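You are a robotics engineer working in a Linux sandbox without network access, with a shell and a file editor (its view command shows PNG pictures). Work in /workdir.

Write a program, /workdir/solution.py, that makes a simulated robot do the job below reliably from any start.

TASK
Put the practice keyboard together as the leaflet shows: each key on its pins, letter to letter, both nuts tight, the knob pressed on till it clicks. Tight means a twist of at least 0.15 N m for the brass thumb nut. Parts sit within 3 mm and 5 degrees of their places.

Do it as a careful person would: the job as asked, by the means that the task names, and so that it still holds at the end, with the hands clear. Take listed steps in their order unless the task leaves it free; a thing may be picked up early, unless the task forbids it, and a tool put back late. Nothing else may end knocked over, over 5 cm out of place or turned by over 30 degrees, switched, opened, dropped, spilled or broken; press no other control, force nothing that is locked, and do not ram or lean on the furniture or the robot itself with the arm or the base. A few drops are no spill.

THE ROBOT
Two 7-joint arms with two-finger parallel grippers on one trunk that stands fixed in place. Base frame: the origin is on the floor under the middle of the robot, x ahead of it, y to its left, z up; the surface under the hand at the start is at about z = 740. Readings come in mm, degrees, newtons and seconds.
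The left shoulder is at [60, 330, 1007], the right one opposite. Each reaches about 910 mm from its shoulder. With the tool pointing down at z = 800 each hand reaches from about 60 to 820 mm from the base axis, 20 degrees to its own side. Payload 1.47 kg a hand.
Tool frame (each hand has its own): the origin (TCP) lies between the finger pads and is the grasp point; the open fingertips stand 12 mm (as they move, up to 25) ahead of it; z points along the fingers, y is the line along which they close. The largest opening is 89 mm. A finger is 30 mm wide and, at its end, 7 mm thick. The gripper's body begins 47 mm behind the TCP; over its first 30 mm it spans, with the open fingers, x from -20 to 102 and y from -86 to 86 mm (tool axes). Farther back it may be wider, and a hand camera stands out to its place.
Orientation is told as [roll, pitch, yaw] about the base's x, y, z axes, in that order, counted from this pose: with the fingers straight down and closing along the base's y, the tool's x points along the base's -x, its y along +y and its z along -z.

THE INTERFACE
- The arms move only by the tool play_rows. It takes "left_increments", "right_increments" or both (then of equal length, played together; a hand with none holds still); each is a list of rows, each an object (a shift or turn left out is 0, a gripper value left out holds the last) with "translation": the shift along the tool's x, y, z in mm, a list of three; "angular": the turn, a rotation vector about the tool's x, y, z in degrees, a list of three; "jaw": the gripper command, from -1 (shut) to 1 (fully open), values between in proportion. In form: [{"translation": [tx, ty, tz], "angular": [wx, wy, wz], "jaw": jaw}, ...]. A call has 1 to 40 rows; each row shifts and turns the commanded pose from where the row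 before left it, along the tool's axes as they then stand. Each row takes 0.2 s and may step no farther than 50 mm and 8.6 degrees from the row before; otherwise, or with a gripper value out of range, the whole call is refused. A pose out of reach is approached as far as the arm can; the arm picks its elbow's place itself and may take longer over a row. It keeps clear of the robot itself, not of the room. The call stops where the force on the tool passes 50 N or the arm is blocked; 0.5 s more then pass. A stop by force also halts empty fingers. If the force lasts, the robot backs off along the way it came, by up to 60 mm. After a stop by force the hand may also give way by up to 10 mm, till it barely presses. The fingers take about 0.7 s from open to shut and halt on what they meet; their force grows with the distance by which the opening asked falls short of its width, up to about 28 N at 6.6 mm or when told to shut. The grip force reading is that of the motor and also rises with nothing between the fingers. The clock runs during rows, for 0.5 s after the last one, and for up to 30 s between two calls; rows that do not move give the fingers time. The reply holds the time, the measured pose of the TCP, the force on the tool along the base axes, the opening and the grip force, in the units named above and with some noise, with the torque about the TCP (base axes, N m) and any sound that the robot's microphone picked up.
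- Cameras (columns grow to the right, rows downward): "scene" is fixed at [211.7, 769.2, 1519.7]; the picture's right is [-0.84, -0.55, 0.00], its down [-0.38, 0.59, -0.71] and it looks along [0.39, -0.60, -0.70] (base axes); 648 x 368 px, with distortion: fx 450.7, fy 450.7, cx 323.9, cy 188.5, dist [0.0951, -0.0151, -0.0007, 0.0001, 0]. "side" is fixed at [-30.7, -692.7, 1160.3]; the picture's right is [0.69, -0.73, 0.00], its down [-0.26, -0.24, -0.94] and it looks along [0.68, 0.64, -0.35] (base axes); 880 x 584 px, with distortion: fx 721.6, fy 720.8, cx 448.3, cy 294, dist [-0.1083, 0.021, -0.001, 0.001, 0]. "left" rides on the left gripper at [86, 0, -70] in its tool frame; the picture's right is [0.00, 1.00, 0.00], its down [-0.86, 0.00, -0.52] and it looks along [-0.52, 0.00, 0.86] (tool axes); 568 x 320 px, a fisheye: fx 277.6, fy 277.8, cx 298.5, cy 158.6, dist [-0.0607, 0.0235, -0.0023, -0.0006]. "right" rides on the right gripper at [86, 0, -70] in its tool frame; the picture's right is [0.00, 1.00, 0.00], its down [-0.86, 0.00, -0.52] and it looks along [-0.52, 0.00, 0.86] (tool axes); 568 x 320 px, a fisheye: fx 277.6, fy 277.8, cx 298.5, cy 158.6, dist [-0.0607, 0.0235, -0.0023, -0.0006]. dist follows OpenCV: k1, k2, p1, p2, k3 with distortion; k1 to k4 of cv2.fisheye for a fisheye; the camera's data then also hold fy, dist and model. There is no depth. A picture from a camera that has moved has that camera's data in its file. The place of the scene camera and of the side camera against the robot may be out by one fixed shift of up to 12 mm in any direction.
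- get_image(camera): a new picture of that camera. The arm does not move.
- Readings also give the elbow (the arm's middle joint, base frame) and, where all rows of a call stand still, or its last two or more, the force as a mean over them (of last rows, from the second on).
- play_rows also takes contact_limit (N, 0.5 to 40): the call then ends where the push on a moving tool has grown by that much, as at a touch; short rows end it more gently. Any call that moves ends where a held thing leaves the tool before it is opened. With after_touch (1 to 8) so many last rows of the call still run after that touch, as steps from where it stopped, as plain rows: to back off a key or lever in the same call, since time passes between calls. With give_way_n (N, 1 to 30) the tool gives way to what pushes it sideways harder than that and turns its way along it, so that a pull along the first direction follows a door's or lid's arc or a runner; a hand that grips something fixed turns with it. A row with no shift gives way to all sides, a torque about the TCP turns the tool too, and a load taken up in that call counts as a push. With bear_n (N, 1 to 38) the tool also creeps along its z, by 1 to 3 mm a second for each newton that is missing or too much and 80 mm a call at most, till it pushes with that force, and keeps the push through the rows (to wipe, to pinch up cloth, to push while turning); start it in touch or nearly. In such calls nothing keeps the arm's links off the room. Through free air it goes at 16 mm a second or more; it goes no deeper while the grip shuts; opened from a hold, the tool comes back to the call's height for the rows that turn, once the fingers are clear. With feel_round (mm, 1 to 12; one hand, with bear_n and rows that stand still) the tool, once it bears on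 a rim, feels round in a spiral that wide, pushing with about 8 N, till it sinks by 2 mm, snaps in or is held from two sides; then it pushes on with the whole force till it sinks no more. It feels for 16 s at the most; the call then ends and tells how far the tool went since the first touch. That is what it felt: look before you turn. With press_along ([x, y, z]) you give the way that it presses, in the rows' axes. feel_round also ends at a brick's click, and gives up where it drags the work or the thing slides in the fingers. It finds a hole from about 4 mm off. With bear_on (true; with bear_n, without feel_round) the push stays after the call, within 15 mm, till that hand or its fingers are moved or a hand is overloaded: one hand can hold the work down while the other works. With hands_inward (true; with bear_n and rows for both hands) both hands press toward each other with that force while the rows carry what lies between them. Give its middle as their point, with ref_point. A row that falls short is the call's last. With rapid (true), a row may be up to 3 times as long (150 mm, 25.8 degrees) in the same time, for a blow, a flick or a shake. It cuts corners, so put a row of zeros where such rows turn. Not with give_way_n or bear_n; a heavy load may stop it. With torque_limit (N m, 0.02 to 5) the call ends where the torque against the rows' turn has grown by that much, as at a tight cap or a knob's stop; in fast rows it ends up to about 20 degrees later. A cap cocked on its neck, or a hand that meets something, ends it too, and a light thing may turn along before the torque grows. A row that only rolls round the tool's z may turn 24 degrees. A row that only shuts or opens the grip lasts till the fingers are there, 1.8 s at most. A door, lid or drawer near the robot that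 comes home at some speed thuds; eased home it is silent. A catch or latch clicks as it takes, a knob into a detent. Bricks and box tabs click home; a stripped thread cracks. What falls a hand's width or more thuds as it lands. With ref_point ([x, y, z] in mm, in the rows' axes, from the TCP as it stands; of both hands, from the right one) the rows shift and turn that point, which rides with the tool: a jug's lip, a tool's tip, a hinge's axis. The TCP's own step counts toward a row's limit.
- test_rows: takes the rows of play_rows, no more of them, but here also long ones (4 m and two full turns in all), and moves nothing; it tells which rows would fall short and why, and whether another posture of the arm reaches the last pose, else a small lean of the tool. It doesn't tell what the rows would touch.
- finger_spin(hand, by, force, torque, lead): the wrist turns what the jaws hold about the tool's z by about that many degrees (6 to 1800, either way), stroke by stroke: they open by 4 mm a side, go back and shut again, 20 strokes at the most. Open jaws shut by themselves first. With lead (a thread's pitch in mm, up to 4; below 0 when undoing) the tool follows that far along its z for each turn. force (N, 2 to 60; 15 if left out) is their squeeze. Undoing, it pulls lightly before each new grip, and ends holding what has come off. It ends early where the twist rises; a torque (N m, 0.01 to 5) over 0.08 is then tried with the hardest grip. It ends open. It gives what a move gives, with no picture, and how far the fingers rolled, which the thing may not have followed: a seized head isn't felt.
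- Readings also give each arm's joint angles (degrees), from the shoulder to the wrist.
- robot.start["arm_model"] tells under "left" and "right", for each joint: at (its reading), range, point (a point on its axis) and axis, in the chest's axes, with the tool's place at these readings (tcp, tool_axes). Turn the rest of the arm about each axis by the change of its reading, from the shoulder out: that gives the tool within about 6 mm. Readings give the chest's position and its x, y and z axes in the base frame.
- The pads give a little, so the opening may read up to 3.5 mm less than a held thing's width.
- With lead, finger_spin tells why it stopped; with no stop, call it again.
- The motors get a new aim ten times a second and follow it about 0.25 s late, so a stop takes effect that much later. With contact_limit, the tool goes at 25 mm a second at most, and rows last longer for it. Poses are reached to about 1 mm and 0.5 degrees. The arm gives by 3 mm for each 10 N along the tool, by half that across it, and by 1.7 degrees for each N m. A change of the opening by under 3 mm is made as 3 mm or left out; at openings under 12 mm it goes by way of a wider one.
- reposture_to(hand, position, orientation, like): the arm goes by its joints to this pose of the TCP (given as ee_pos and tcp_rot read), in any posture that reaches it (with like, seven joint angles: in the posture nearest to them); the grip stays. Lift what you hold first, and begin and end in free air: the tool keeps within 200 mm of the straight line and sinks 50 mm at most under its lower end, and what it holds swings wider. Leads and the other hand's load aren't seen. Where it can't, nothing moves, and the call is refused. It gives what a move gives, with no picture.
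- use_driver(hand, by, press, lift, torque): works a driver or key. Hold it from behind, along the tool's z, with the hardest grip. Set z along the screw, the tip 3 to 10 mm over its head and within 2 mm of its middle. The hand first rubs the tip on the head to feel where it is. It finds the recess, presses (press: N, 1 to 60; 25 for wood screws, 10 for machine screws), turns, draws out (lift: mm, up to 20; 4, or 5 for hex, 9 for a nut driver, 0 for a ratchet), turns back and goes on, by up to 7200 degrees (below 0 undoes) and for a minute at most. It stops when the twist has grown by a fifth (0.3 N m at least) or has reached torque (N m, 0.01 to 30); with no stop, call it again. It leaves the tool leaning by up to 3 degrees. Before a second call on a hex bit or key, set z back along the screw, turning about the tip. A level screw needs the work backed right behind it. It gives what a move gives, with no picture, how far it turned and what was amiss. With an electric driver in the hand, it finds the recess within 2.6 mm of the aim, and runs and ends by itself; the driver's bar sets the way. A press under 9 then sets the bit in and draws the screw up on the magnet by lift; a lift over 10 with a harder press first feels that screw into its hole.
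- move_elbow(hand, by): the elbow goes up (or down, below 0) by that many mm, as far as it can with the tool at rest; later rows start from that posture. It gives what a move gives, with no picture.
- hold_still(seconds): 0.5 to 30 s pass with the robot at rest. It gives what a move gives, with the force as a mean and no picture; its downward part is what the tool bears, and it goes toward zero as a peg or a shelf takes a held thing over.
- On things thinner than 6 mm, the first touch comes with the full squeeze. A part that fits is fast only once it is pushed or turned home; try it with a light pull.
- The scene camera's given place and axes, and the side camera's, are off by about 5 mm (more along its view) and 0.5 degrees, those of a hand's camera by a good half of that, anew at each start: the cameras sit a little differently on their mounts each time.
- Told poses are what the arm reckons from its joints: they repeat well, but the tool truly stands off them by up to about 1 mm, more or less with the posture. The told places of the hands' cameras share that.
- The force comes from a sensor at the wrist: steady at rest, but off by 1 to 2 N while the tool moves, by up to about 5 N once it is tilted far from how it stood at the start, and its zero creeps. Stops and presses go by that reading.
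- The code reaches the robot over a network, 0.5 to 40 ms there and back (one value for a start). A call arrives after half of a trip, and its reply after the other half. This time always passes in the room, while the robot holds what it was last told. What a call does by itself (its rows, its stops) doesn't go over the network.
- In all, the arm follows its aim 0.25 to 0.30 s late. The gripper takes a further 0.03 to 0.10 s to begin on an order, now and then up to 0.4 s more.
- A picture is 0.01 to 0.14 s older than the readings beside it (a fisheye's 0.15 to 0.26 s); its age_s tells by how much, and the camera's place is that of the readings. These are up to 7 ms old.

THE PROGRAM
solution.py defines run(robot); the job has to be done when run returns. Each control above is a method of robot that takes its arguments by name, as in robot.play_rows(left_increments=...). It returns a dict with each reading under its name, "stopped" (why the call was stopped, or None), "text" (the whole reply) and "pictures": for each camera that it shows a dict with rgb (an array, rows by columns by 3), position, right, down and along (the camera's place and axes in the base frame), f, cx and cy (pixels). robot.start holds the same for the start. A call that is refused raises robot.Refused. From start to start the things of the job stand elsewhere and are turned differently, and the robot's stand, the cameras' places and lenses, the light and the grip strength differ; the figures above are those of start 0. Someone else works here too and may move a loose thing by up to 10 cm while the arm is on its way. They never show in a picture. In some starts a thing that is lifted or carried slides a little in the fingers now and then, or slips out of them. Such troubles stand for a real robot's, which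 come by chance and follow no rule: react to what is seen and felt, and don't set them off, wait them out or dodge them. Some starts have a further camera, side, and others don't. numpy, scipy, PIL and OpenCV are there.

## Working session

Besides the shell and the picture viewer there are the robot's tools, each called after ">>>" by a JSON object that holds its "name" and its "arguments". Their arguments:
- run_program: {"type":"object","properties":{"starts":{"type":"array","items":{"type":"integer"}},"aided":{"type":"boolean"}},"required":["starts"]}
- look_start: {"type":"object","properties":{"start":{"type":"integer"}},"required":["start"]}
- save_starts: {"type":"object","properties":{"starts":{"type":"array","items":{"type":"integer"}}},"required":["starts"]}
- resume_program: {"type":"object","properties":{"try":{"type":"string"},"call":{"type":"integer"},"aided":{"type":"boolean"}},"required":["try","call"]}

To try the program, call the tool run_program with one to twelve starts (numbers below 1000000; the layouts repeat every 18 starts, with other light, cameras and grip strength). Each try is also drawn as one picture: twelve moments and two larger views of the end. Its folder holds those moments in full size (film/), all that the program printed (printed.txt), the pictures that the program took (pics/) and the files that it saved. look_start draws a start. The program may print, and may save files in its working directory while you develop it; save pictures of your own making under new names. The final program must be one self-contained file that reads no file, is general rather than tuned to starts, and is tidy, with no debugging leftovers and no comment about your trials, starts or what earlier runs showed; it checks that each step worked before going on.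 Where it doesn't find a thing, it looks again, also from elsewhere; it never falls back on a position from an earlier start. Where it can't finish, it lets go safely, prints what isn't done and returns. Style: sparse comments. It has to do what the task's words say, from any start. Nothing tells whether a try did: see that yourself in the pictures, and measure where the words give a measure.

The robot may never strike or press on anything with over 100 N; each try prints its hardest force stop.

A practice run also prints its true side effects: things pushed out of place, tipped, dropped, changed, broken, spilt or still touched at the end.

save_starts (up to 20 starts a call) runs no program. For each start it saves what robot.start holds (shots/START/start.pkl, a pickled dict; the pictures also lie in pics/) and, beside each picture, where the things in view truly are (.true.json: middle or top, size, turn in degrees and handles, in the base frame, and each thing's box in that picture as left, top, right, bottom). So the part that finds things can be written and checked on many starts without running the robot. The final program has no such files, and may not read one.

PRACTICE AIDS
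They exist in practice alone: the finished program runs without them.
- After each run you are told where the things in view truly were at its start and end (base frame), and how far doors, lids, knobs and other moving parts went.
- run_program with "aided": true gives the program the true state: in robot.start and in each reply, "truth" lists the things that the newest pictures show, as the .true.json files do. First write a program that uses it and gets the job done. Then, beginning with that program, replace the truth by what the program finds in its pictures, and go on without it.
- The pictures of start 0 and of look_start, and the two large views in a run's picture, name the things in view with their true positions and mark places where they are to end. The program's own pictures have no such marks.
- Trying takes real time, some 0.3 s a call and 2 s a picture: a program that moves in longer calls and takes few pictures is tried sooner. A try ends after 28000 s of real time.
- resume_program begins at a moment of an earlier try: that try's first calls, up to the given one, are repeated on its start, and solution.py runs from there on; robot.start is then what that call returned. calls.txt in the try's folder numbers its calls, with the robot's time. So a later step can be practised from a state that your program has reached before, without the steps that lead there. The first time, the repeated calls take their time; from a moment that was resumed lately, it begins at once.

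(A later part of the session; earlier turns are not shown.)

```bash
cd /workdir/dev; ls -la; wc -l p*.py harness* mk.sh; cat mk.sh
```

```text
total 14780
drwxr-xr-x 7 agent agent     4096 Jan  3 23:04 .
drwxr-xr-x 8 agent agent     4096 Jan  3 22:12 ..
-rw-r--r-- 1 agent agent 14736964 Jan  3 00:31 ba.pkl
-rw-r--r-- 1 agent agent     5024 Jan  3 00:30 ba.py
drwxr-xr-x 2 agent agent     4096 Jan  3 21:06 bak
drwxr-xr-x 2 agent agent     4096 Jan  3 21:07 bak2
drwxr-xr-x 2 agent agent     4096 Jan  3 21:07 bak3
drwxr-xr-x 2 agent agent     4096 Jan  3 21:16 bak4
drwxr-xr-x 2 agent agent     4096 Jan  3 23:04 bak5
-rw-r--r-- 1 agent agent      178 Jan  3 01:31 bases.pkl
-rw-r--r-- 1 agent agent      448 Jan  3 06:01 brief.sh
-rw-r--r-- 1 agent agent     1290 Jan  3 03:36 dv.py
-rw-r--r-- 1 agent agent     1023 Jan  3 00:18 e1.py
-rw-r--r-- 1 agent agent     1373 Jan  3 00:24 e2.py
-rw-r--r-- 1 agent agent     1294 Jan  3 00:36 e3.py
-rw-r--r-- 1 agent agent     1126 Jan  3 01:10 e4.py
-rw-r--r-- 1 agent agent     1448 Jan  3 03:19 e5.py
-rw-r--r-- 1 agent agent      172 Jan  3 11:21 ed.py
-rw-r--r-- 1 agent agent      752 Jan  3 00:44 fing.py
-rw-r--r-- 1 agent agent     1260 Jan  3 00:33 geo.py
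-rw-r--r-- 1 agent agent     3234 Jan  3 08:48 harness.py
-rw-r--r-- 1 agent agent      998 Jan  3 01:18 k1.py
-rw-r--r-- 1 agent agent      239 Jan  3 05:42 mk.sh
-rw-r--r-- 1 agent agent      427 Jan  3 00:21 mont.py
-rw-r--r-- 1 agent agent    13778 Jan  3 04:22 old_p5.txt
-rw-r--r-- 1 agent agent     1313 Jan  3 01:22 ov.py
-rw-r--r-- 1 agent agent    18246 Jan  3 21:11 p1_core.py
-rw-r--r-- 1 agent agent    11088 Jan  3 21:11 p2_fit.py
-rw-r--r-- 1 agent agent    24693 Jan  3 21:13 p3_parts.py
-rw-r--r-- 1 agent agent    19801 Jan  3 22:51 p4_plan.py
-rw-r--r-- 1 agent agent    38790 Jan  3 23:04 p5_job.py
-rw-r--r-- 1 agent agent   112618 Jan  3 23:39 sol.py
-rw-r--r-- 1 agent agent      867 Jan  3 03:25 t_col.py
-rw-r--r-- 1 agent agent     2037 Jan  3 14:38 t_find.py
-rw-r--r-- 1 agent agent     1761 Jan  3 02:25 t_plan.py
-rw-r--r-- 1 agent agent     2957 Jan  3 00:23 vlib.py
-rw-r--r-- 1 agent agent     2814 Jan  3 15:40 x_base.py
-rw-r--r-- 1 agent agent     2477 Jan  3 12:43 x_drop.py
-rw-r--r-- 1 agent agent     2094 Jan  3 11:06 x_hand.py
-rw-r--r-- 1 agent agent     2854 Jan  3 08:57 x_nut.py
-rw-r--r-- 1 agent agent     1901 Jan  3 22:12 x_rec.py
-rw-r--r-- 1 agent agent     3771 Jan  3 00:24 xlib.py
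   439 p1_core.py
   221 p2_fit.py
   484 p3_parts.py
   359 p4_plan.py
   783 p5_job.py
    68 harness.py
     4 mk.sh
  2358 total
# usage: sh mk.sh ['python line to append']
cd /workdir/dev; cat p[0-9]*.py harness.py > ../solution.py
[ -n "$1" ] && echo "$1" >> ../solution.py
python3 -m py_compile ../solution.py; python3 -m pyflakes ../solution.py 2>/dev/null | head
```

```bash
cd /workdir/dev; cat p1_core.py
```

```text
"""Puts the practice keyboard together: black keys, white keys, top panel, nuts, knob."""
import contextlib
import functools
import itertools
import math

import cv2
import numpy as np
from scipy.spatial import ConvexHull
from scipy.spatial.transform import Rotation

TABLE = 740.0
UP = np.array([0.0, 0.0, 1.0])
DOWN = np.diag([-1.0, 1.0, -1.0])
UPPER_ARM, FOREARM, FOREARM_SKEW, WRIST_LENGTH, WRIST_OFFSET = 297.7, 351.2, 12.75, 246.9, 76.0
FOLDED = 500.0


class Trouble(Exception):
    """A step did not come out as meant."""


# ---------------------------------------------------------------- poses

def turn(vector):
    return Rotation.from_rotvec(vector, degrees=True).as_matrix()


def turn_of(matrix):
    return Rotation.from_matrix(matrix).as_rotvec(degrees=True)


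def frame(position=(0, 0, 0), axes=None):
    pose = np.eye(4)
    pose[:3, 3] = position
    if axes is not None:
        pose[:3, :3] = axes
    return pose


def flat(x, y, z, yaw):
    return frame((x, y, z), turn([0, 0, yaw]))


def tool(position, yaw, lean=(0, 0)):
    return frame(position, turn([lean[0], lean[1], 0]) @ turn([0, 0, yaw]) @ DOWN)


def split(pose):
    """The yaw and lean that tool() makes this pose from."""
    axis = np.cross(-UP, pose[:3, 2])
    size = np.linalg.norm(axis)
    lean = axis * math.degrees(math.atan2(size, -pose[2, 2])) / max(size, 1e-9)
    level = turn(-lean) @ pose[:3, :3] @ DOWN
    return math.degrees(math.atan2(level[1, 0], level[0, 0])), lean[:2]


def inverse(pose):
    return np.linalg.inv(pose)


def apply(pose, points):
    return np.asarray(points, float) @ pose[:3, :3].T + pose[:3, 3]


def nudged(pose, change):
    return pose @ frame(change[:3], turn(change[3:6]))


def difference(pose, other):
    """The change that nudges one pose into the other."""
    change = inverse(pose) @ other
    return np.r_[change[:3, 3], turn_of(change[:3, :3])]


def within(change, mm, degrees):
    return np.linalg.norm(change[:3]) <= mm and np.linalg.norm(change[3:6]) <= degrees


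def shifted(pose, by):
    return frame(by) @ pose


def raised(pose, by):
    return shifted(pose, (0, 0, by))


def backed(pose, by):
    return pose @ frame((0, 0, -by))


def yaw_of(pose):
    return math.degrees(math.atan2(pose[1, 0], pose[0, 0]))


def wrap(angle):
    return (angle + 180.0) % 360.0 - 180.0


def tip_length(opening):
    return math.sqrt(55.0 ** 2 - ((opening - 17.0) / 2) ** 2) - 29.8


# ---------------------------------------------------------------- cameras

MOUNT = frame((86.0, 0.0, -70.0), turn([0, -31.15, 0]) @ turn([0, 0, 90]))


class View:
    """One picture, with its lens and the pose it was taken from."""

    def __init__(self, picture, hand=None, opening=None, mount=None, tool_pose=None):
        self.rgb = np.asarray(picture["rgb"], np.float32)
        self.focal = np.array([picture["f"], picture.get("fy", picture["f"])], float)
        self.centre = np.array([picture["cx"], picture["cy"]], float)
        self.dist = np.r_[picture.get("dist", ()), np.zeros(5)]
        self.fisheye = picture.get("model") == "fisheye"
        axes = np.stack([picture["right"], picture["down"], picture["along"]], 1)
        self.told = frame(picture["position"], Rotation.from_matrix(axes).as_matrix())
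        self.hand, self.opening, self.masks = hand, opening, {}
        self.tool = self.told @ inverse(MOUNT) if tool_pose is None else tool_pose
        self.pose = self.told if mount is None else nudged(self.told, mount)

    def pixels(self, points, pose=None):
        x, y, z = np.moveaxis(apply(inverse(self.pose if pose is None else pose), points), -1, 0)
        k = self.dist
        if self.fisheye:
            r = np.hypot(x, y) + 1e-9
            t = np.minimum(np.arctan2(r, z), 1.6)
            q = t * t
            scale = t * (1 + q * (k[0] + q * (k[1] + q * (k[2] + q * k[3])))) / r
            u, v = x * scale, y * scale
        else:
            z = np.maximum(z, 1e-3)
            x, y = np.clip(x / z, -1.3, 1.3), np.clip(y / z, -1.3, 1.3)
            q = x * x + y * y
            scale = 1 + q * (k[0] + q * (k[1] + q * k[4]))
            u = x * scale + 2 * k[2] * x * y + k[3] * (q + 2 * x * x)
            v = y * scale + 2 * k[3] * x * y + k[2] * (q + 2 * y * y)
        return np.stack([u, v], -1) * self.focal + self.centre

    def sample(self, pixels, image=None, how=cv2.INTER_LINEAR):
        grid = np.asarray(pixels, np.float32)
        rows = grid.reshape(1, -1, 2) if grid.ndim == 2 else grid
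        found = cv2.remap(self.rgb if image is None else image, rows, None, how)
        return found[0] if grid.ndim == 2 else found

    def clear(self, grow=2):
        """Mask of the pixels that show neither the fingers nor the lens's rim."""
        key = (grow, self.pose.tobytes())
        if key not in self.masks:
            v, u = np.ogrid[:self.rgb.shape[0], :self.rgb.shape[1]]
            mask = (np.hypot(u - self.centre[0], v - self.centre[1]) < 0.98 * self.focal[0]).astype(np.uint8)
            mask[[0, -1]] = mask[:, [0, -1]] = 0
            for side, block in itertools.product((-1, 1), finger_blocks(self.opening)):
                corners = self.pixels(apply(self.tool, block * (1, side, 1)))
                cv2.fillConvexPoly(mask, cv2.convexHull(np.round(corners).astype(np.int32)), 0)
            self.masks[key] = cv2.erode(mask, np.ones((2 * grow + 1,) * 2, np.uint8))
        return self.masks[key]

    def from_above(self, area, z, step, image=None):
        """The plane at height z as a picture whose rows run along x and columns along y."""
        x, y = np.mgrid[area[0]:area[1]:step, area[2]:area[3]:step]
        pixels = self.pixels(np.stack([x, y, np.full(x.shape, float(z))], -1))
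        seen = self.sample(pixels, self.clear(4 if self.hand else 1), cv2.INTER_NEAREST) > 0
        return self.sample(pixels, image), seen


def box(xs, ys, zs):
    return np.array(list(itertools.product(xs, ys, zs)), float)


def finger_blocks(opening):
    half, tip = opening / 2, tip_length(opening)
    return [box((-15, 15), (half, half + 7), (tip - 42, tip)),
            box((-10, 10), (half, half + 13), (tip - 42, tip - 18)),
            np.vstack([box((-15, 15), (half - 1, half + 18), (tip - 40,)),
                       box((-15, 15), (half - 10, half + 55), (tip - 75,))])]


# ---------------------------------------------------------------- arms

class Arm:
    def __init__(self, robot, name):
        self.robot, self.name = robot, name
        self.side = 1 if name == "left" else -1
        self.reply = robot.start
        point = robot.start["arm_model"][name]["point"][1]
        self.shoulder = np.array(robot.start["chest position"]) + point
        self.mount, self.home = np.zeros(6), tool((320, 340 * self.side, 1090), 28 * self.side)
        self.parked, self.clicked, self.balked = False, False, []
        self.resync()

    def call(self, control, **arguments):
        try:
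            self.reply = getattr(self.robot, control)(**arguments)
        except self.robot.Refused as refusal:
            raise Trouble(f"{control} was refused: {refusal}")
        sounds = self.reply["text"].partition("heard:")[2].partition("\n")[0]
        self.clicked |= "snap" in sounds or "click" in sounds
        return self.reply["stopped"]

    def read(self, what):
        return np.array(self.reply[f"{self.name}_{what}"], float)

    @property
    def pose(self):
        axes = Rotation.from_euler("xyz", self.read("tcp_rot"), degrees=True).as_matrix()
        return frame(self.read("ee_pos"), axes @ DOWN)

    @property
    def opening(self):
        return float(self.read("gripper_width"))

    @property
    def load(self):
        return np.r_[self.read("ft_force"), self.read("moment")]

    def resync(self):
        self.aim, self.trust = self.pose, 1
        self.wind = self.winding(self.aim, self.read("joint angles")[6] + 180)

    def bearing(self, position):
        return math.degrees(math.atan2(position[1] - self.shoulder[1], position[0] - self.shoulder[0]))

    def winding(self, pose, near=180):
        """The tool's yaw against the arm's bearing; the last joint allows 5 to 355."""
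        bearing = np.arctan2(pose[..., 1, 3] - self.shoulder[1], pose[..., 0, 3] - self.shoulder[0])
        yaw = np.arctan2(-pose[..., 0, 1] - pose[..., 1, 0], pose[..., 1, 1] - pose[..., 0, 0])
        return near + wrap(self.side * np.degrees(yaw - bearing) - near)

    def wrist(self, pose):
        """The way from the shoulder to the wrist at this pose."""
        z = pose[..., :3, 2]
        behind = pose[..., :3, 3] - WRIST_LENGTH * z - self.shoulder
        across = behind - (behind * z).sum(-1, keepdims=True) * z
        return behind - WRIST_OFFSET * across / np.linalg.norm(across, axis=-1, keepdims=True)

    def slack(self, pose):
        """How many mm the arm could still stretch at this pose; it bends no further than to FOLDED."""
        return UPPER_ARM + FOREARM - np.linalg.norm(self.wrist(pose), axis=-1)

    def bend(self, pose):
        """How many degrees the hand is bent down from the forearm; at 0 the wrist flips over."""
        wrist, z = self.wrist(pose), pose[..., :3, 2]
        length, level = np.linalg.norm(wrist, axis=-1), np.linalg.norm(wrist[..., :2], axis=-1)
        slope = np.arccos(np.clip((length ** 2 + FOREARM ** 2 - UPPER_ARM ** 2) / (2 * length * FOREARM), -1, 1))
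        slope += math.radians(FOREARM_SKEW) - np.arctan2(wrist[..., 2], level)
        return np.degrees(np.arcsin(-z[..., 2] * np.cos(slope) - (z * wrist)[..., :2].sum(-1) / level * np.sin(slope)))

    def within_reach(self, pose, slack=6):
        """The pose, leant outward or inward as far as the arm needs it."""
        outward = math.radians(self.bearing(pose[:3, 3]))
        more = turn([math.sin(outward), -math.cos(outward), 0])
        pose = pose.copy()
        for _ in range(60):
            now = self.slack(pose)
            if slack <= now <= FOLDED - 15:
                break
            pose[:3, :3] = (more if now < slack else more.T) @ pose[:3, :3]
        return pose

    def rows(self, poses, step=48.0, angle=8.3):
        rows, last = [], self.aim
        for pose in poses:
            shift = pose[:3, 3] - last[:3, 3]
            spin = turn_of(last[:3, :3].T @ pose[:3, :3])
            count = max(1, math.ceil(np.linalg.norm(shift) / step), math.ceil(np.linalg.norm(spin) / angle))
            for i in range(count):
                axes = last[:3, :3] @ turn(spin * i / count)
                rows.append({"translation": (axes.T @ shift / count).tolist(), "angular": (spin / count).tolist()})
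            last = pose
        return rows

    def play(self, rows, **options):
        return self.call("play_rows", **{self.name + "_increments": rows}, **options)

    def follow(self, poses, step=48.0, opening=None):
        """Moves through free air."""
        rows = self.rows(poses, step)
        if opening is not None:
            rows[0]["jaw"] = jaw_for(opening)
        for first in range(0, len(rows), 40):
            stopped = self.play(rows[first:first + 40])
            if self.hindered():
                self.balk([self.aim] + poses)
            if stopped:
                self.resync()
                raise Trouble(f"the {self.name} arm was stopped: {stopped}")
        self.aim = poses[-1].copy()
        self.wind = self.winding(self.aim, self.read("joint angles")[6] + 180)
        if self.astray():
            self.rest()
            if self.astray():
                self.resync()
                raise Trouble(f"the {self.name} arm fell short")

    def hindered(self):
        return "out of reach" in self.reply["text"] or "leant on" in self.reply["text"]

    def balk(self, poses):
        """Backs away along a path whose end the arm could not get to, and remembers the place."""
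        self.resync()
        self.balked.append((poses[-1][:2, 3], 50))
        here = np.argmin([np.linalg.norm(difference(self.aim, pose)) for pose in poses])
        self.play(self.rows(poses[max(here - 1, 0)::-1][:6])[:40])
        self.resync()
        raise Trouble(f"a place was out of the {self.name} arm's reach")

    def shuns(self, poses):
        return sum(np.linalg.norm(poses[..., :2, 3] - place, axis=-1) < radius for place, radius in self.balked)

    def error(self):
        return difference(self.aim, self.pose)

    def astray(self):
        return not within(self.error(), 6, 2)

    def sweep(self, start, goal, wind):
        """Poses from start to goal that turn the wrist the way it can go; also the final winding."""
        end = self.winding(goal, wind)
        if not -6 <= end <= 366:
            end %= 360
        lean, lean_end = split(start)[1], split(goal)[1]
        shift = goal[:3, 3] - start[:3, 3]
        yaw_change = self.side * (end - wind) + self.bearing(goal[:3, 3]) - self.bearing(start[:3, 3])
        count = math.ceil(max(np.linalg.norm(shift) / 45, (abs(yaw_change) + np.linalg.norm(lean_end - lean)) / 7.3))
        poses = []
        for part in np.r_[0.35, 1:count, count - 0.35] / count if count > 1 else []:
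            position = start[:3, 3] + shift * part
            yaw = self.bearing(position) + self.side * (wind + (end - wind) * part)
            poses.append(self.within_reach(tool(position, yaw, lean + (lean_end - lean) * part), 4))
        return poses + [goal], end

    def path(self, goals):
        poses, last, wind = [], self.aim, self.wind
        for goal in goals:
            more, wind = self.sweep(last, goal, wind)
            poses += more
            last = goal
        return poses

    def move(self, *goals, **options):
        self.follow(self.path(goals), **options)

    def settle(self, goal):
        """Moves to a pose nearby and corrects till the readings agree with it."""
        self.move(goal)
        for _ in range(3):
            error = difference(self.pose, goal)
            if within(error * (1, 1, 0.4, 0.5, 0.5, 1), 0.35, 0.17):
                break
            self.follow([nudged(self.aim, 0.85 * error)])

    def touch(self, goal, limit, step):
        """Goes straight to the goal unless it meets something; tells how many mm were left."""
        start, way = self.aim, goal[:3, 3] - self.aim[:3, 3]
        rows = self.rows([goal], max(step, np.linalg.norm(way) / 39))
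        if not self.play(rows, contact_limit=limit):
            if self.hindered():
                self.balk([start, goal])
            self.aim = goal.copy()
            return 0.0
        part = np.clip((self.pose[:3, 3] - start[:3, 3]) @ way / (way @ way), 0, 1)
        self.aim = frame(start[:3, 3] + part * way, start[:3, :3] @ turn(part * turn_of(start[:3, :3].T @ goal[:3, :3])))
        return max(0.01, (1 - part) * float(np.linalg.norm(way)))

    def bear(self, rows, force):
        """Plays rows while pushing along the tool."""
        stopped = self.play(rows, bear_n=force)
        self.resync()
        if stopped:
            raise Trouble(f"the {self.name} arm was stopped: {stopped}")

    def unwind(self):
        """Turns the wrist away from its end stop, if it stands near it."""
        angle = self.read("joint angles")[6]
        if abs(angle) > 160:
            self.follow([frame(self.aim[:3, 3], turn([0, 0, -math.copysign(25, angle) * self.side]) @ self.aim[:3, :3])])

    def unflip(self):
        """Takes an arm whose shoulder or wrist has flipped over back to its usual posture, high over the table."""
        angles = self.read("joint angles")
        if angles[5] < 0 or max(abs(angles[[0, 2, 4]])) > 120:
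            position = [460.0, 200.0 * self.side, 1040.0]
            up = self.within_reach(raised(self.aim, max(0, 960 - self.aim[2, 3])))
            self.play(self.rows([up, frame(position, self.aim[:3, :3])])[:40])
            self.call("reposture_to", hand=self.name, position=position, orientation=[0, 0, 90 * self.side],
                      like=[0, 0, 0, 105, 0, 75, -70])
            log('unflip', angles, self.read("joint angles"), self.pose[:3, 3])  #dev
            self.balked = []
            self.resync()
            self.lift_elbow()

    def lift_elbow(self):
        """Brings an elbow that has swung out to a side back up, clear of what stands round the table."""
        line = self.aim[:3, 3] - WRIST_LENGTH * self.aim[:3, 2] - self.shoulder
        line /= np.linalg.norm(line)
        out = self.read("elbow") - self.shoulder
        out -= (out @ line) * line
        top = np.linalg.norm(out) * np.linalg.norm(line[:2])
        if out[2] < 0.87 * top and top - out[2] > 10:
            before = (self.pose, self.read("elbow"), self.read("joint angles"))  #dev
            with contextlib.suppress(Trouble):
                self.call("move_elbow", hand=self.name, by=float(top - out[2]))
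            log('elbow', round(top - out[2]), before[1], self.read("elbow"), before[2][6], self.read("joint angles")[6], difference(before[0], self.pose), self.reply['stopped'])  #dev
            self.resync()

    def grip(self, opening):
        for _ in range(3):
            if not self.play([{"jaw": jaw_for(opening)}]):
                break
            self.resync()
        return self.opening

    def rest(self):
        """Waits till the arm stands; the commanded pose is the running mean of what the readings then say of it."""
        self.call("hold_still", seconds=0.5)
        if not self.astray():
            self.trust = min(self.trust + 1, 8)
            self.aim = nudged(self.aim, self.error() / self.trust)

    def look(self):
        self.rest()
        picture = self.robot.get_image(camera=self.name)["pictures"][self.name]
        return View(picture, self.name, self.opening, self.mount, self.pose)

    def eye_on(self, target, distance, yaw, pitch=0.0, most=270):
        """The tool pose from which the hand's camera looks at a point."""
        for more in range(0, 90, 5):
            pose = frame(target, turn([0, 0, yaw + self.side * more]) @ turn([0, pitch, 0]) @ DOWN @ MOUNT[:3, :3])
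            pose = pose @ frame((0, 0, -distance)) @ inverse(MOUNT)
            if 15 < self.winding(pose) < most:
                break
        return self.within_reach(pose)


def jaw_for(opening):
    return float(np.clip(opening / 44.5 - 1, -1, 1))
```

```bash
cd /workdir/dev; cat p5_job.py | head -500
```

```text
# ---------------------------------------------------------------- the job

STEPS = ([(BLACK_KEY, [(SLOT_X[slot], 0, SEAT_Z) for slot in BLACK_SLOTS])]
         + [(shape, [(LOW_C_X + index * PITCH, 0, SEAT_Z)]) for index, shape in enumerate(WHITE_KEYS)]
         + [(PANEL, [(*np.mean(STUDS, 0), DECK_Z)]), (NUT, [(*stud, DECK_Z + 12) for stud in STUDS]), (KNOB, [(*SHAFT, DECK_Z)])])
SWEEPS = {"left": ((-50, -190), (-80, 170), (-330, 250), (-380, 110), (-370, -30), (-340, -170)),
          "right": ((290, 250), (320, 110), (320, -30), (280, -170))}
TWIST = 0.22
SLIDE = 6.0

# Offsets from a seat (x, y, yaw) that are tried in turn till a part goes down.
KEY_TRIES = ((0, -0.25, 0), (0, -0.9, 0), (0.8, -0.3, 0), (-0.8, -0.3, 0), (0, 0.6, 0), (0, -0.3, 0.7), (0, -0.3, -0.7), (0, -1.8, 0))
PANEL_TRIES = ((0, 0, 0), (1.1, 0, 0), (-1.1, 0, 0), (0, 1, 0), (0, -1, 0), (0, 0, 0.45), (0, 0, -0.45), (2.3, 0, 0), (-2.3, 0, 0))
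ROUND_TRIES = ((0, 0, 0), *circle((0, 0, 0), 1.6, 5), *circle((0, 0, 0), 3.2, 9))


class Job:
    def __init__(self, robot):
        self.arms = [Arm(robot, "left"), Arm(robot, "right")]
        self.arm, self.base, self.held, self.focus = self.arms[0], None, None, None
        self.loose, self.fitted = [], []
        self.room = np.full(Chart.size, 99.0)

    # -- moving about

    @property
    def hub(self):
        return self.base[:2, 3] - (110, 0)

    def relief(self, without=None):
        return Relief([Part(BASE, self.base)] + [part for part in self.fitted + self.loose if part is not without], self.room)

    def other(self, arm):
        return self.arms[arm is self.arms[0]]

    def arm_for(self, place):
        return self.other(self.arm) if place[1] * self.arm.side < -120 else self.arm

    def park(self, arm):
        if not arm.parked:
            self.arm = arm
            if self.base is None:
                arm.move(raised(arm.aim, max(0, 1120 - arm.aim[2, 3]) * (abs(arm.aim[1, 3]) > 380)), arm.home)
            else:
                self.travel(arm.home)
            arm.parked = True

    def use(self, arm):
        self.park(self.other(arm))
        self.arm, arm.parked = arm, False
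        return arm

    def travel(self, goal, opening=None):
        """Goes up, across and down to a pose by the way that keeps best clear of everything."""
        arm, part = self.arm, self.held
        points = hand_points(max(opening or 0, arm.opening))
        if part:
            points = np.vstack([points, apply(inverse(part.hold), part.shape.edges.points[::2] - SLIDE * UP)])
        relief, routes = self.relief(), []
        for height, pulls in itertools.product((20, 44, 68, 90, 130), ((0, 0), (0.4, 0), (0, 0.4), (0.4, 0.4), (0.9, 0.9))):
            ends = [raised(pose, max(0, TABLE + height - apply(pose, points)[:, 2].min())) for pose in (arm.aim, goal)]
            inner = [tool(pose[:3, 3] + (*(pull * (self.hub - pose[:2, 3])), 0), split(pose)[0], split(pose)[1] * (1 - pull))
                     for pose, pull in zip(ends, pulls) if pull]
            across = [arm.within_reach(pose, 4) for pose in [ends[0]] + inner + [ends[1]]]
            poses = arm.path(across)
            risen = np.array(poses[len(arm.path(across[:1])) - 1:])
            swept = carry(risen, points)
            crowding = relief.crowding(np.concatenate([swept[:1], *np.linspace(swept[1:], swept[:-1], 4, endpoint=False)]))
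            faults = (300 * (np.abs(arm.winding(risen) - 180) > 176).any() + 20 * max(0, 8 - arm.bend(risen).min())
                      + 60 * max(0, TABLE + 14 - swept[..., 2].min()))
            routes.append((crowding.max() + crowding.sum() / 50 + faults + len(poses) / 2 + height / 10, across))
        cost, across = min(routes, key=lambda route: route[0])
        if cost > 100: log('travel', arm.name, round(cost), len(across), goal[:3, 3])  #dev
        goals = [arm.aim] + across + [goal]
        goals = [b for a, b in zip(goals, goals[1:]) if not np.allclose(a, b, atol=1e-3)]
        arm.move(*goals or [goal], opening=opening)
        arm.lift_elbow()

    # -- looking

    def set_up(self):
        """Calibrates each hand's camera on the base and looks the table over."""
        views, self.loose = [], []
        for arm in self.arms:
            self.use(arm)
            views += [self.calibrate()] + self.sweep()
        chart = self.take_stock(views)
        self.room = room_on(chart.bare, chart.cover, self.loose + [Part(BASE, self.base)])
        if self.missing():
            views += self.sweep_all((50, -70), 35)
            self.loose = []
            self.take_stock(views)

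    def calibrate(self):
        arm = self.arm
        for x, y in ((570, 90), (620, 150), (520, 0), (620, -100), (520, 280)):
            arm.move(arm.eye_on((x, y, TABLE + FLOOR_Z), 290, 0), opening=89)
            views = [arm.look()]
            fits = [locate_base(views[0])]
            if fits[0] is None:
                continue
            for back, distance, yaw, pitch in ((-60, 165, 0, -5), (-70, 220, 90, 0)):
                arm.move(arm.eye_on(apply(fits[0].pose, (22, back, FLOOR_Z)), distance, yaw * arm.side, pitch))
                views.append(arm.look())
                fits.append(locate_base(views[-1]))
            if all(fits):
                fit = calibrate(views, fits)
                log('cal', fit.x[:10], fit.pose[:3, 3], round(yaw_of(fit.pose), 2), round(fit.share(), 2))  #dev
                if fit.share() > 0.7:
                    arm.mount, self.base = fit.mount, fit.pose
                    views[0].pose = nudged(views[0].told, arm.mount)
                    return views[0]
        raise Trouble("the keyboard's base was not found")

    def survey(self, target, yaw=0, distance=305):
        """Looks at a place on the table, or as near to it as the arm can safely go."""
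        arm, relief = self.arm, self.relief()
        for pull in np.linspace(0, 0.6, 7):
            goal = arm.eye_on((*(target[:2] + pull * (self.hub - target[:2])), TABLE), distance, yaw * arm.side, 6)
            if relief.crowding(apply(goal, hand_points(89))) < 150 and not arm.shuns(goal):
                break
        try:
            self.travel(goal, None if self.held else 89)
        except Trouble:
            if self.held:
                raise
            log('survey cut short', arm.pose[:3, 3])  #dev
            self.free_hand()
        return arm.look()

    def sweep(self, shift=(0, 0), yaw=0):
        return [self.survey(apply(self.base, (x + shift[0], y + shift[1], 0)), yaw) for x, y in SWEEPS[self.arm.name]]

    def sweep_all(self, shift=(0, 0), yaw=0):
        views = []
        for arm in sorted(self.arms, key=lambda arm: arm.parked):
            self.use(arm)
            views += self.sweep(shift, yaw)
        return views

    def stock(self):
        return {shape: len(places) - count_of(shape, self.fitted) for shape, places in STEPS}

    def missing(self):
        lacks = {shape: count - count_of(shape, self.loose) for shape, count in self.stock().items()}
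        return {shape: count for shape, count in lacks.items() if count > 0}

    def on_table(self, part):
        return self.room[Chart.index(part.centre)] > 5 and part.centre[0] > Chart.corner[0] + 40

    def take_stock(self, views, fallen=False, refuted=()):
        """Brings the list of loose parts up to date; fallen ones may have tumbled."""
        for v in views: dump(v)  #dev
        chart, base = Chart(views), Part(BASE, self.base)
        kept = self.loose = [part for part in self.loose if still_there(views, part)]
        wanted, taken = self.missing(), [base, *kept, *refuted]
        chart.clear_off([base, *kept])
        guesses = guess_parts(views, chart, set(wanted))
        if fallen:
            sure = [part for part in choose_parts(guesses, wanted, taken) if part.merit > 0.75]
            chart.clear_off(sure)
            lacking = [shape for shape in wanted if wanted[shape] > count_of(shape, sure)]
            guesses += [part for shape in lacking if shape in TUMBLED for part in guess_tumbled(views, chart, shape)]
            guesses = [part for part in guesses if part.merit > 0.7 or self.on_table(part)]
            log('guesses', *[f'{p.shape.name}/{p.shape.angle}{p.centre[:2].round()}{p.merit:.2f}' for p in guesses if p.merit > .4])  #dev
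        self.loose = kept + choose_parts(guesses, wanted, taken)
        log('parts', len(views), *[f'{p.shape.name}{p.shape.angle or ""}{p.centre[:2].round()}{p.merit:.2f}' for p in self.loose], 'MISSING' * bool(self.missing()), *[s.name for s in self.missing()])  #dev
        return chart

    def search(self, shape):
        """Looks where things went wrong, on the keyboard and then everywhere, till all parts of this shape are found."""
        if self.focus is not None:
            self.use(self.arm_for(self.focus))
            self.review(shape, [self.survey(self.focus + (ahead, 0, 0), yaw) for ahead, yaw in ((70, 0), (-70, 0), (-30, 60))])
        if shape in self.missing():
            self.recover(shape)
        for shift, yaw in (((0, 0), 0), ((50, -70), 35)):
            if shape in self.missing():
                self.review(shape, self.sweep_all(shift, yaw))
        self.focus = None

    def review(self, shape, views):
        """Takes stock anew and inspects what has turned up, if it is doubtful or may be of this shape."""
        refuted = []
        for _ in range(3):
            known = self.loose
            self.take_stock(views, True, refuted)
            fresh = [part for part in self.loose if part not in known
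                     and (part.shape.upright is shape or is_round(shape) and is_round(part.shape) or part.merit < 0.75)]
            wrong = [part for part in fresh if part in self.loose and not self.inspect(part)]
            if not wrong:
                return
            refuted += wrong

    def look_round(self, part):
        arm = self.use(self.arm_for(part.centre))
        goals = np.array([arm.eye_on(part.centre, 190, yaw_of(part.pose) + yaw, most=345) for yaw in (0, 180, 90, 270)])
        free = (self.relief().crowding(carry(goals, hand_points(89))) < 30) & (goals[:, 2, 2] < -0.75) & (arm.bend(goals) > 10)
        views = []
        for goal in sorted(goals[free][:3], key=lambda goal: turning(arm, goal, arm.aim)):
            self.travel(goal, 89)
            views.append(arm.look())
        return views or [self.survey(part.centre, yaw, 250) for yaw in (0, 70)]

    def inspect(self, part):
        """Looks at a part from three sides to learn how it lies; strikes it off the list if it is not there."""
        views, shape = self.look_round(part), part.shape.upright
        seen = best_way(views, ways_of(shape), *part.centre[:2], yaw_of(part.pose))
        if is_round(shape):
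            rival = best_way(views, ways_of(KNOB if shape is NUT else NUT), *part.centre[:2], 0)
            if rival.merit > seen.merit + 0.15 and self.stock()[rival.shape.upright]:
                seen = rival
                self.loose = [other for other in self.loose if other is part or not is_round(other.shape)]
        log('inspect', shape.name, part.shape.angle, '->', seen.shape.angle, len(views), round(seen.merit, 2), seen.centre, round(yaw_of(seen.pose)))  #dev
        if seen.merit < (0.5 if self.on_table(seen) else 0.75):
            self.loose.remove(part)
            return False
        part.shape, part.pose, part.merit = seen.shape, seen.pose, seen.merit
        return True

    def landmarks(self, view, base):
        """The marks on the base and on what is fitted to it, as far as they are in plain sight."""
        outline = base_outline(True)
        for part in self.fitted:
            outline.join(part.shape.marks.only(np.isin(part.shape.marks.tags, ("dot", "stripe"))), part.place)
        points = apply(base, outline.points)
        hidden = Part(WALLS, base).hides(view, points)
        for part in self.fitted:
            hidden |= Part(part.shape, base @ frame(part.place)).hides(view, points)
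        if self.held:
            hidden |= Part(self.held.shape, view.tool @ inverse(self.held.hold)).hides(view, points)
        return outline.only(~hidden)

    def sight_base(self, view, guess=None):
        """Brings the base's pose up to date from a picture; tells whether the base was there."""
        guess = self.base if guess is None else guess
        marks = self.landmarks(view, guess)
        choices = [(marks.only(marks.tags != "stripe"), 0.4)] + [(marks, 0.001)] * ("stripe" in marks.tags)
        for (marks, lift), reaches in itertools.product(choices, ((4, 3, 2, 1.5), (12, 8, 5, 3, 2, 1.5))):
            fit = fit_pose([view], marks, guess, (3, 3, lift, 0.01, 0.01, 1), reaches)
            log('base', fit.x, fit.count('dot'), fit.count('slot'), fit.count('stripe'), round(fit.share(), 2), fit.doubt[[0, 1, 5]])  #dev
            if fit.count() > 40 and fit.share() > 0.6 and fit.doubt[5] < 0.1:
                self.base = flat(*fit.pose[:2, 3], TABLE, yaw_of(fit.pose))
                for part in self.fitted:
                    part.pose = self.base @ frame(part.place)
                return True
        return False

    def find_base(self):
        for yaw in (0, 40, 80):
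            view = self.survey(apply(self.base, (0, -50, 0)), yaw, 270)
            if self.sight_base(view) or (guess := spot_base(view)) is not None and self.sight_base(view, guess):
                return
        raise Trouble("the keyboard's base was not found")

    def sight_held(self, view):
        """Corrects the held part's side and yaw from a picture; it may have slid down in the fingers."""
        part = self.held
        spread = ((0.4, 0.4, 3, 0.3, 0.5, 0.4) if part.shape is PANEL else (0.4, 0.5, 3, 0.1, 0.1, 0.01) if is_round(part.shape)
                  else (0.4, 0.4, 3, 0.5, 0.3, 0.4))
        fit = max((fit_shape([view], part.shape, raised(view.tool @ inverse(part.hold), -slide), spread, ((6, 4), (2, 1.5)))
                   for slide in (0, SLIDE / 2, SLIDE)), key=Fit.count)
        change = difference(part.hold, inverse(fit.pose) @ view.tool)
        log('held', change, fit.count(), round(fit.share(), 2), 'dot', fit.count('dot'), self.arm.opening)  #dev
        if fit.share() < 0.3:
            raise Trouble(f"the {part.shape.name} has shifted in the fingers")
        part.hold = nudged(part.hold, change * (0, 0.6, 0, 0, 0, 0.7))

    def sits(self, view, shape, seat):
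        """Whether a picture shows a part of this shape on its seat."""
        if shape is BLACK_KEY:
            top, floor, felt = (hue_of(view.sample(view.pixels(apply(seat, points)))) for points in (
                box((-2.5, 2.5), np.linspace(-18, 34, 10), (27,)), box((-8, 0, 8), (-68, -36), (-2,)), box((-8, 0, 8), (-57, -47), (0,))))
            floor, felt = np.median(floor, 0), np.median(felt, 0)
            apart = np.minimum(*(np.linalg.norm(top - hue, axis=1) for hue in (floor, felt))) / np.linalg.norm(floor - felt)
            log('seated black', np.percentile(apart, (20, 50)))  #dev
            return np.percentile(apart, 30) > 0.16
        tilt = (0.01, 0.01) if is_round(shape) else (0.2, 1.5) if shape is PANEL else (2, 0.3)
        fit = fit_shape([view], shape, seat, (0.4, 0.4, 3, *tilt, 0.3), ((6, 4), (2, 1.5)))
        apart = np.linalg.norm(apply(fit.pose, shape.corners) - apply(seat, shape.corners), axis=1).max()
        log('seated', shape.name, fit.x, round(apart, 1), fit.count(), round(fit.share(), 2), 'dot', fit.count('dot'))  #dev
        share, gap = (0.35, 5) if shape is PANEL else (0.5, 3.5)
        return fit.share() > share and apart < gap and (shape not in WHITE_KEYS or fit.share("dot") > 0.4)

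    # -- taking and laying down

    def take(self, part, grip):
        arm, shape = self.use(grip.arm), part.shape
        self.focus = part.centre
        self.travel(arm.within_reach(backed(part.pose @ grip.before, 60)), max(60, grip.opening))
        view = arm.look()
        seen = refound(view, shape, part.pose)
        other = refound(view, KNOB if shape is NUT else NUT, part.pose).merit if shape in (NUT, KNOB) else 0
        log('take', shape.name, shape.angle, round(seen.merit, 2), round(other, 2), difference(part.pose, seen.pose))  #dev
        if seen.merit < max(0.45, other - 0.25):
            self.loose.remove(part)
            raise Trouble(f"the {shape.name} is not where it was")
        moved = difference(part.pose @ grip.before, seen.pose @ grip.before)
        part.pose = seen.pose
        if not within(moved, 25, 15):
            self.focus = None
            raise Trouble(f"the {shape.name} lies another way")
        self.grasp(part, grip)

    def grasp(self, part, grip, leeway=0):
        """Comes down on a part, grips and lifts it; its height and width may be out by so many mm more than usual."""
        arm, shape, goal = self.arm, part.shape, part.pose @ grip.before
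        points = apply(goal, hand_points(grip.opening))
        clear = (self.relief().highest(points) - points[:, 2]).clip(apply(part.pose, shape.corners)[:, 2].max() - points[:, 2]).max()
        clear = 6 + 2 * leeway - clear / goal[2, 2]
        arm.move(backed(goal, clear + 20), opening=grip.opening)
        arm.grip(grip.opening)
        arm.move(backed(goal, clear))
        self.loose = [other for other in self.loose if other is not part]
        left = arm.touch(goal, 4, 2 if leeway else 4)
        if left and leeway:
            arm.follow([backed(arm.aim, 2)])
        if (left > 3 + leeway or not within(difference(goal, arm.pose), 4 + 2 * leeway, 2)
                or not max(5, grip.width - 2.5 - leeway) < arm.grip(0) < grip.width + 2.5 + leeway):
            log('missed', left, arm.opening)  #dev
            for each in self.arms:
                each.balked.append((goal[:2, 3], 12))
            arm.grip(grip.opening)
            arm.move(backed(arm.aim, clear))
            raise Trouble(f"the fingers missed the {shape.name}")
        log('gripped', left, arm.opening, difference(goal, arm.pose))  #dev
        part.hold, part.width = nudged(grip.after, difference(goal, arm.pose) * (1, 0, 1, 0, 1, 0)), arm.opening
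        self.held = part
        if not leeway:
            arm.follow([raised(arm.aim, 12)], 6)
        elif arm.touch(raised(arm.aim, 30), 6, 2):
            raise Trouble(f"the {shape.name} is stuck")
        self.check_grip()

    def holding(self):
        if self.arm.opening > 5 and self.arm.read("finger_force") < 8:
            self.arm.rest()
        return self.arm.opening > 5 and self.arm.read("finger_force") > 8

    def check_grip(self):
        if not self.holding() or abs(self.arm.opening - self.held.width) > 3.5:
            raise Trouble(f"the {self.held.shape.name} slipped")

    def let_go(self, gap):
        self.arm.grip(self.arm.opening + gap)
        self.held = None

    def lay(self, spot):
        arm, part = self.arm, self.held
        goal = spot @ part.hold
        self.focus = spot[:3, 3]
        self.travel(raised(goal, 16))
        left = arm.touch(raised(goal, -3), 2, 2)
        log('laid', left, arm.opening)  #dev
        if not self.holding():
            raise Trouble(f"the {part.shape.name} slipped")
        self.let_go(14)
        part.pose = spot
        self.loose.append(part)
        arm.move(backed(arm.aim, 40))

    def fetch(self, part, seats, attempt):
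        grip, spot = plan_fetching(self.arms, part, seats, self.relief(part))
        if grip is None or grip.cost > min(Relief.CLASH, 400 * (1 + attempt)):
            return self.drag(part)
        log('fetch', part.shape.name, grip.arm.name, round(grip.cost), grip.before[:3, 3], split(grip.before), spot[:3, 3], round(yaw_of(spot)))  #dev
        self.take(part, grip)
        self.lay(spot)

    def drag(self, part):
        cost, arm, start, shift = plan_dragging(self.arms, part, self.relief(part))
        log('drag', part.shape.name, arm.name, round(cost), start[:3, 3], shift)  #dev
        self.focus = part.centre
        if cost > Relief.CLASH:
            raise Trouble(f"the {part.shape.name} cannot be taken where it lies")
        self.use(arm)
        self.travel(raised(start, 30), 0)
        arm.touch(raised(start, -3), 3, 3)
        if arm.pose[2, 3] < start[2, 3] + 4:
            arm.bear(arm.rows([shifted(arm.aim, shift)], 4), 5)
        log('dragged', arm.pose[:3, 3] - start[:3, 3], arm.load)  #dev
        arm.move(raised(arm.aim, 30))
        self.loose.remove(part)
        self.search(part.shape)

    def put_aside(self):
        part = self.held
        part.pose = self.arm.aim @ inverse(part.hold)
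        grip = Grip(self.arm, part.hold, part.hold, part.width, part.width + 14, 0)
        self.lay(plan_staging(self.arms, part, grip, self.seats(part.shape), self.relief())[1])

    # -- righting what has fallen

    def recover(self, shape):
        """Looks for a part on the keyboard; fits it if it has fallen into place, or else lays it on the table."""
        arm, views = self.use(self.arm_for(self.base[:3, 3])), []
        for y, yaw in ((-50, 0), (60, 0), (10, 75), (10, 150)):
            self.travel(arm.eye_on(apply(self.base, (0, y, 30)), 270, yaw * arm.side, 8, most=345), 89)
            views.append(arm.look())
        self.sight_base(views[0])
        scene = shape, self.base, self.fitted + self.loose, self.room
        part = find_stray(views, *scene)
        if part.merit > 0.12:
            part = find_stray(views[::2] + self.look_round(part), *scene)
        if part.merit < (0.18 if shape in WHITE_KEYS else 0.35):
            return
        for place in self.free_places(shape):
            seat = self.base @ frame(place)
            square = abs(seat[:3, 1] @ part.pose[:3, 1]) > 0.99 and not (shape is BLACK_KEY and part.shape.angle % 180)
            if math.dist(part.centre[:2], apply(seat, shape.middle)[:2]) < 8 and (square or is_round(shape)):
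                try:
                    return self.finish(shape, place)
                except Trouble:
                    self.free_hand()
        self.lift_off(part)

    def lift_off(self, part):
        relief, plans = Relief([Part(KEYBED, self.base)] + self.fitted + self.loose, self.room), []
        offsets = [(0, 0, lift) for lift in (0, 3, 6, 9)] + [(4, 0, 9), (-4, 0, 9), (0, -12, 9)] * (not is_round(part.shape))
        for offset in offsets:
            aimed = Part(part.shape, part.pose @ frame(offset))
            grip, spot = plan_fetching(self.arms, aimed, self.seats(part.shape), relief)
            plans += [(grip.cost + 12 * np.abs(offset).sum(), aimed, grip, spot)] if grip else []
        cost, part, grip, spot = min(plans, key=lambda plan: plan[0], default=(math.inf, part, None, None))
        log('lift off', [round(plan[0]) for plan in plans], grip and (grip.arm.name, grip.before[:3, 3], split(grip.before), grip.width))  #dev
        if cost > Relief.CLASH:
            raise Trouble(f"the {part.shape.name} cannot be taken where it lies")
        self.use(grip.arm)
        self.travel(grip.arm.within_reach(backed(part.pose @ grip.before, 70)), grip.opening)
        self.grasp(part, grip, 12)
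        self.lay(spot)
        self.inspect(part)

    def tip_over(self):
        """Lays a held nut or knob down a quarter turn nearer to upright."""
        part = self.held
        shape = part.shape.upright if part.shape.angle == 90 else TUMBLED[part.shape.upright][0]
        part.hold = frame(shape.middle + 2 * UP, turn([0, TIP_TO - TIP_FROM, 0])) @ shifted(part.hold, -part.shape.middle)
        part.shape = shape
        self.put_aside()
        if not self.inspect(part):
            self.search(shape.upright)

    def hand_over(self):
        """Passes a held key to the other hand, which takes it from its top side and lays it down."""
        giver, taker, part = self.arm, self.other(self.arm), self.held
        hold, width = fitting_hold(part.shape.upright)
        hold = backed(hold, -2)
        self.travel(waiting_pose(giver.side))
        giver.move(offering_pose(part.shape, giver.side) @ part.hold)
        goal = giver.aim @ inverse(part.hold) @ part.shape.roll @ hold
        taker.parked = False
        taker.move(waiting_pose(taker.side), backed(goal, 40), opening=width + 24)
        giver.rest()
        self.check_grip()
        left = taker.touch(goal, 4, 4)
        if left > 3 or abs(taker.grip(0) - width) > 2.5:
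            log('missed', left, taker.opening)  #dev
            raise Trouble(f"the other hand missed the {part.shape.name}")
        log('handed', giver.name, giver.opening, taker.opening, taker.load, taker.error())  #dev
        self.arm, part.shape, part.hold, part.width = taker, part.shape.upright, hold, taker.opening
        self.dismiss(giver)
        taker.rest()
        self.check_grip()
        self.put_aside()

    def dismiss(self, arm):
        """Takes one hand away from where the two have met."""
        arm.rest()
        arm.resync()
        arm.grip(arm.opening + 20)
        arm.move(backed(arm.aim, 45), waiting_pose(arm.side), arm.home)
        arm.lift_elbow()
        arm.parked = True

    # -- fitting

    def free_places(self, shape):
        return [place for place in dict(STEPS)[shape] if all(part.place != place for part in self.fitted)]

    def seats(self, shape):
        """The poses that a part is to be brought to next."""
        if shape.angle:
            return [waiting_pose(side) @ inverse(fitting_hold(shape)[0]) for side in (1, -1)
                    if is_round(shape) or offering_pose(shape, side)[2, 2] > -0.3]
        seats = [seat for place in self.free_places(shape) for seat in twins(shape, self.base @ frame(place))]
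        return [seat for seat in seats if abs(wrap(yaw_of(seat))) < 35] if is_round(shape) else seats

    def pick(self, shape):
        """Takes a part of this shape for its next step, fetching it nearer first if need be; tells its seat."""
        for attempt in range(4):
            seats = self.seats(shape)
            plans = [(part, *plan_fitting(self.arms, part, seats, self.relief(part))) for part in self.loose if part.shape is shape]
            if not plans:
                raise Trouble(f"no {shape.name} was found")
            part, grip, pose, seat = min(plans, key=lambda plan: plan[1].cost)
            log('plan', shape.name, shape.angle, part.centre, grip.arm.name, round(grip.cost), grip.opening)  #dev
            if grip.cost < 150 * (1 + attempt):
```

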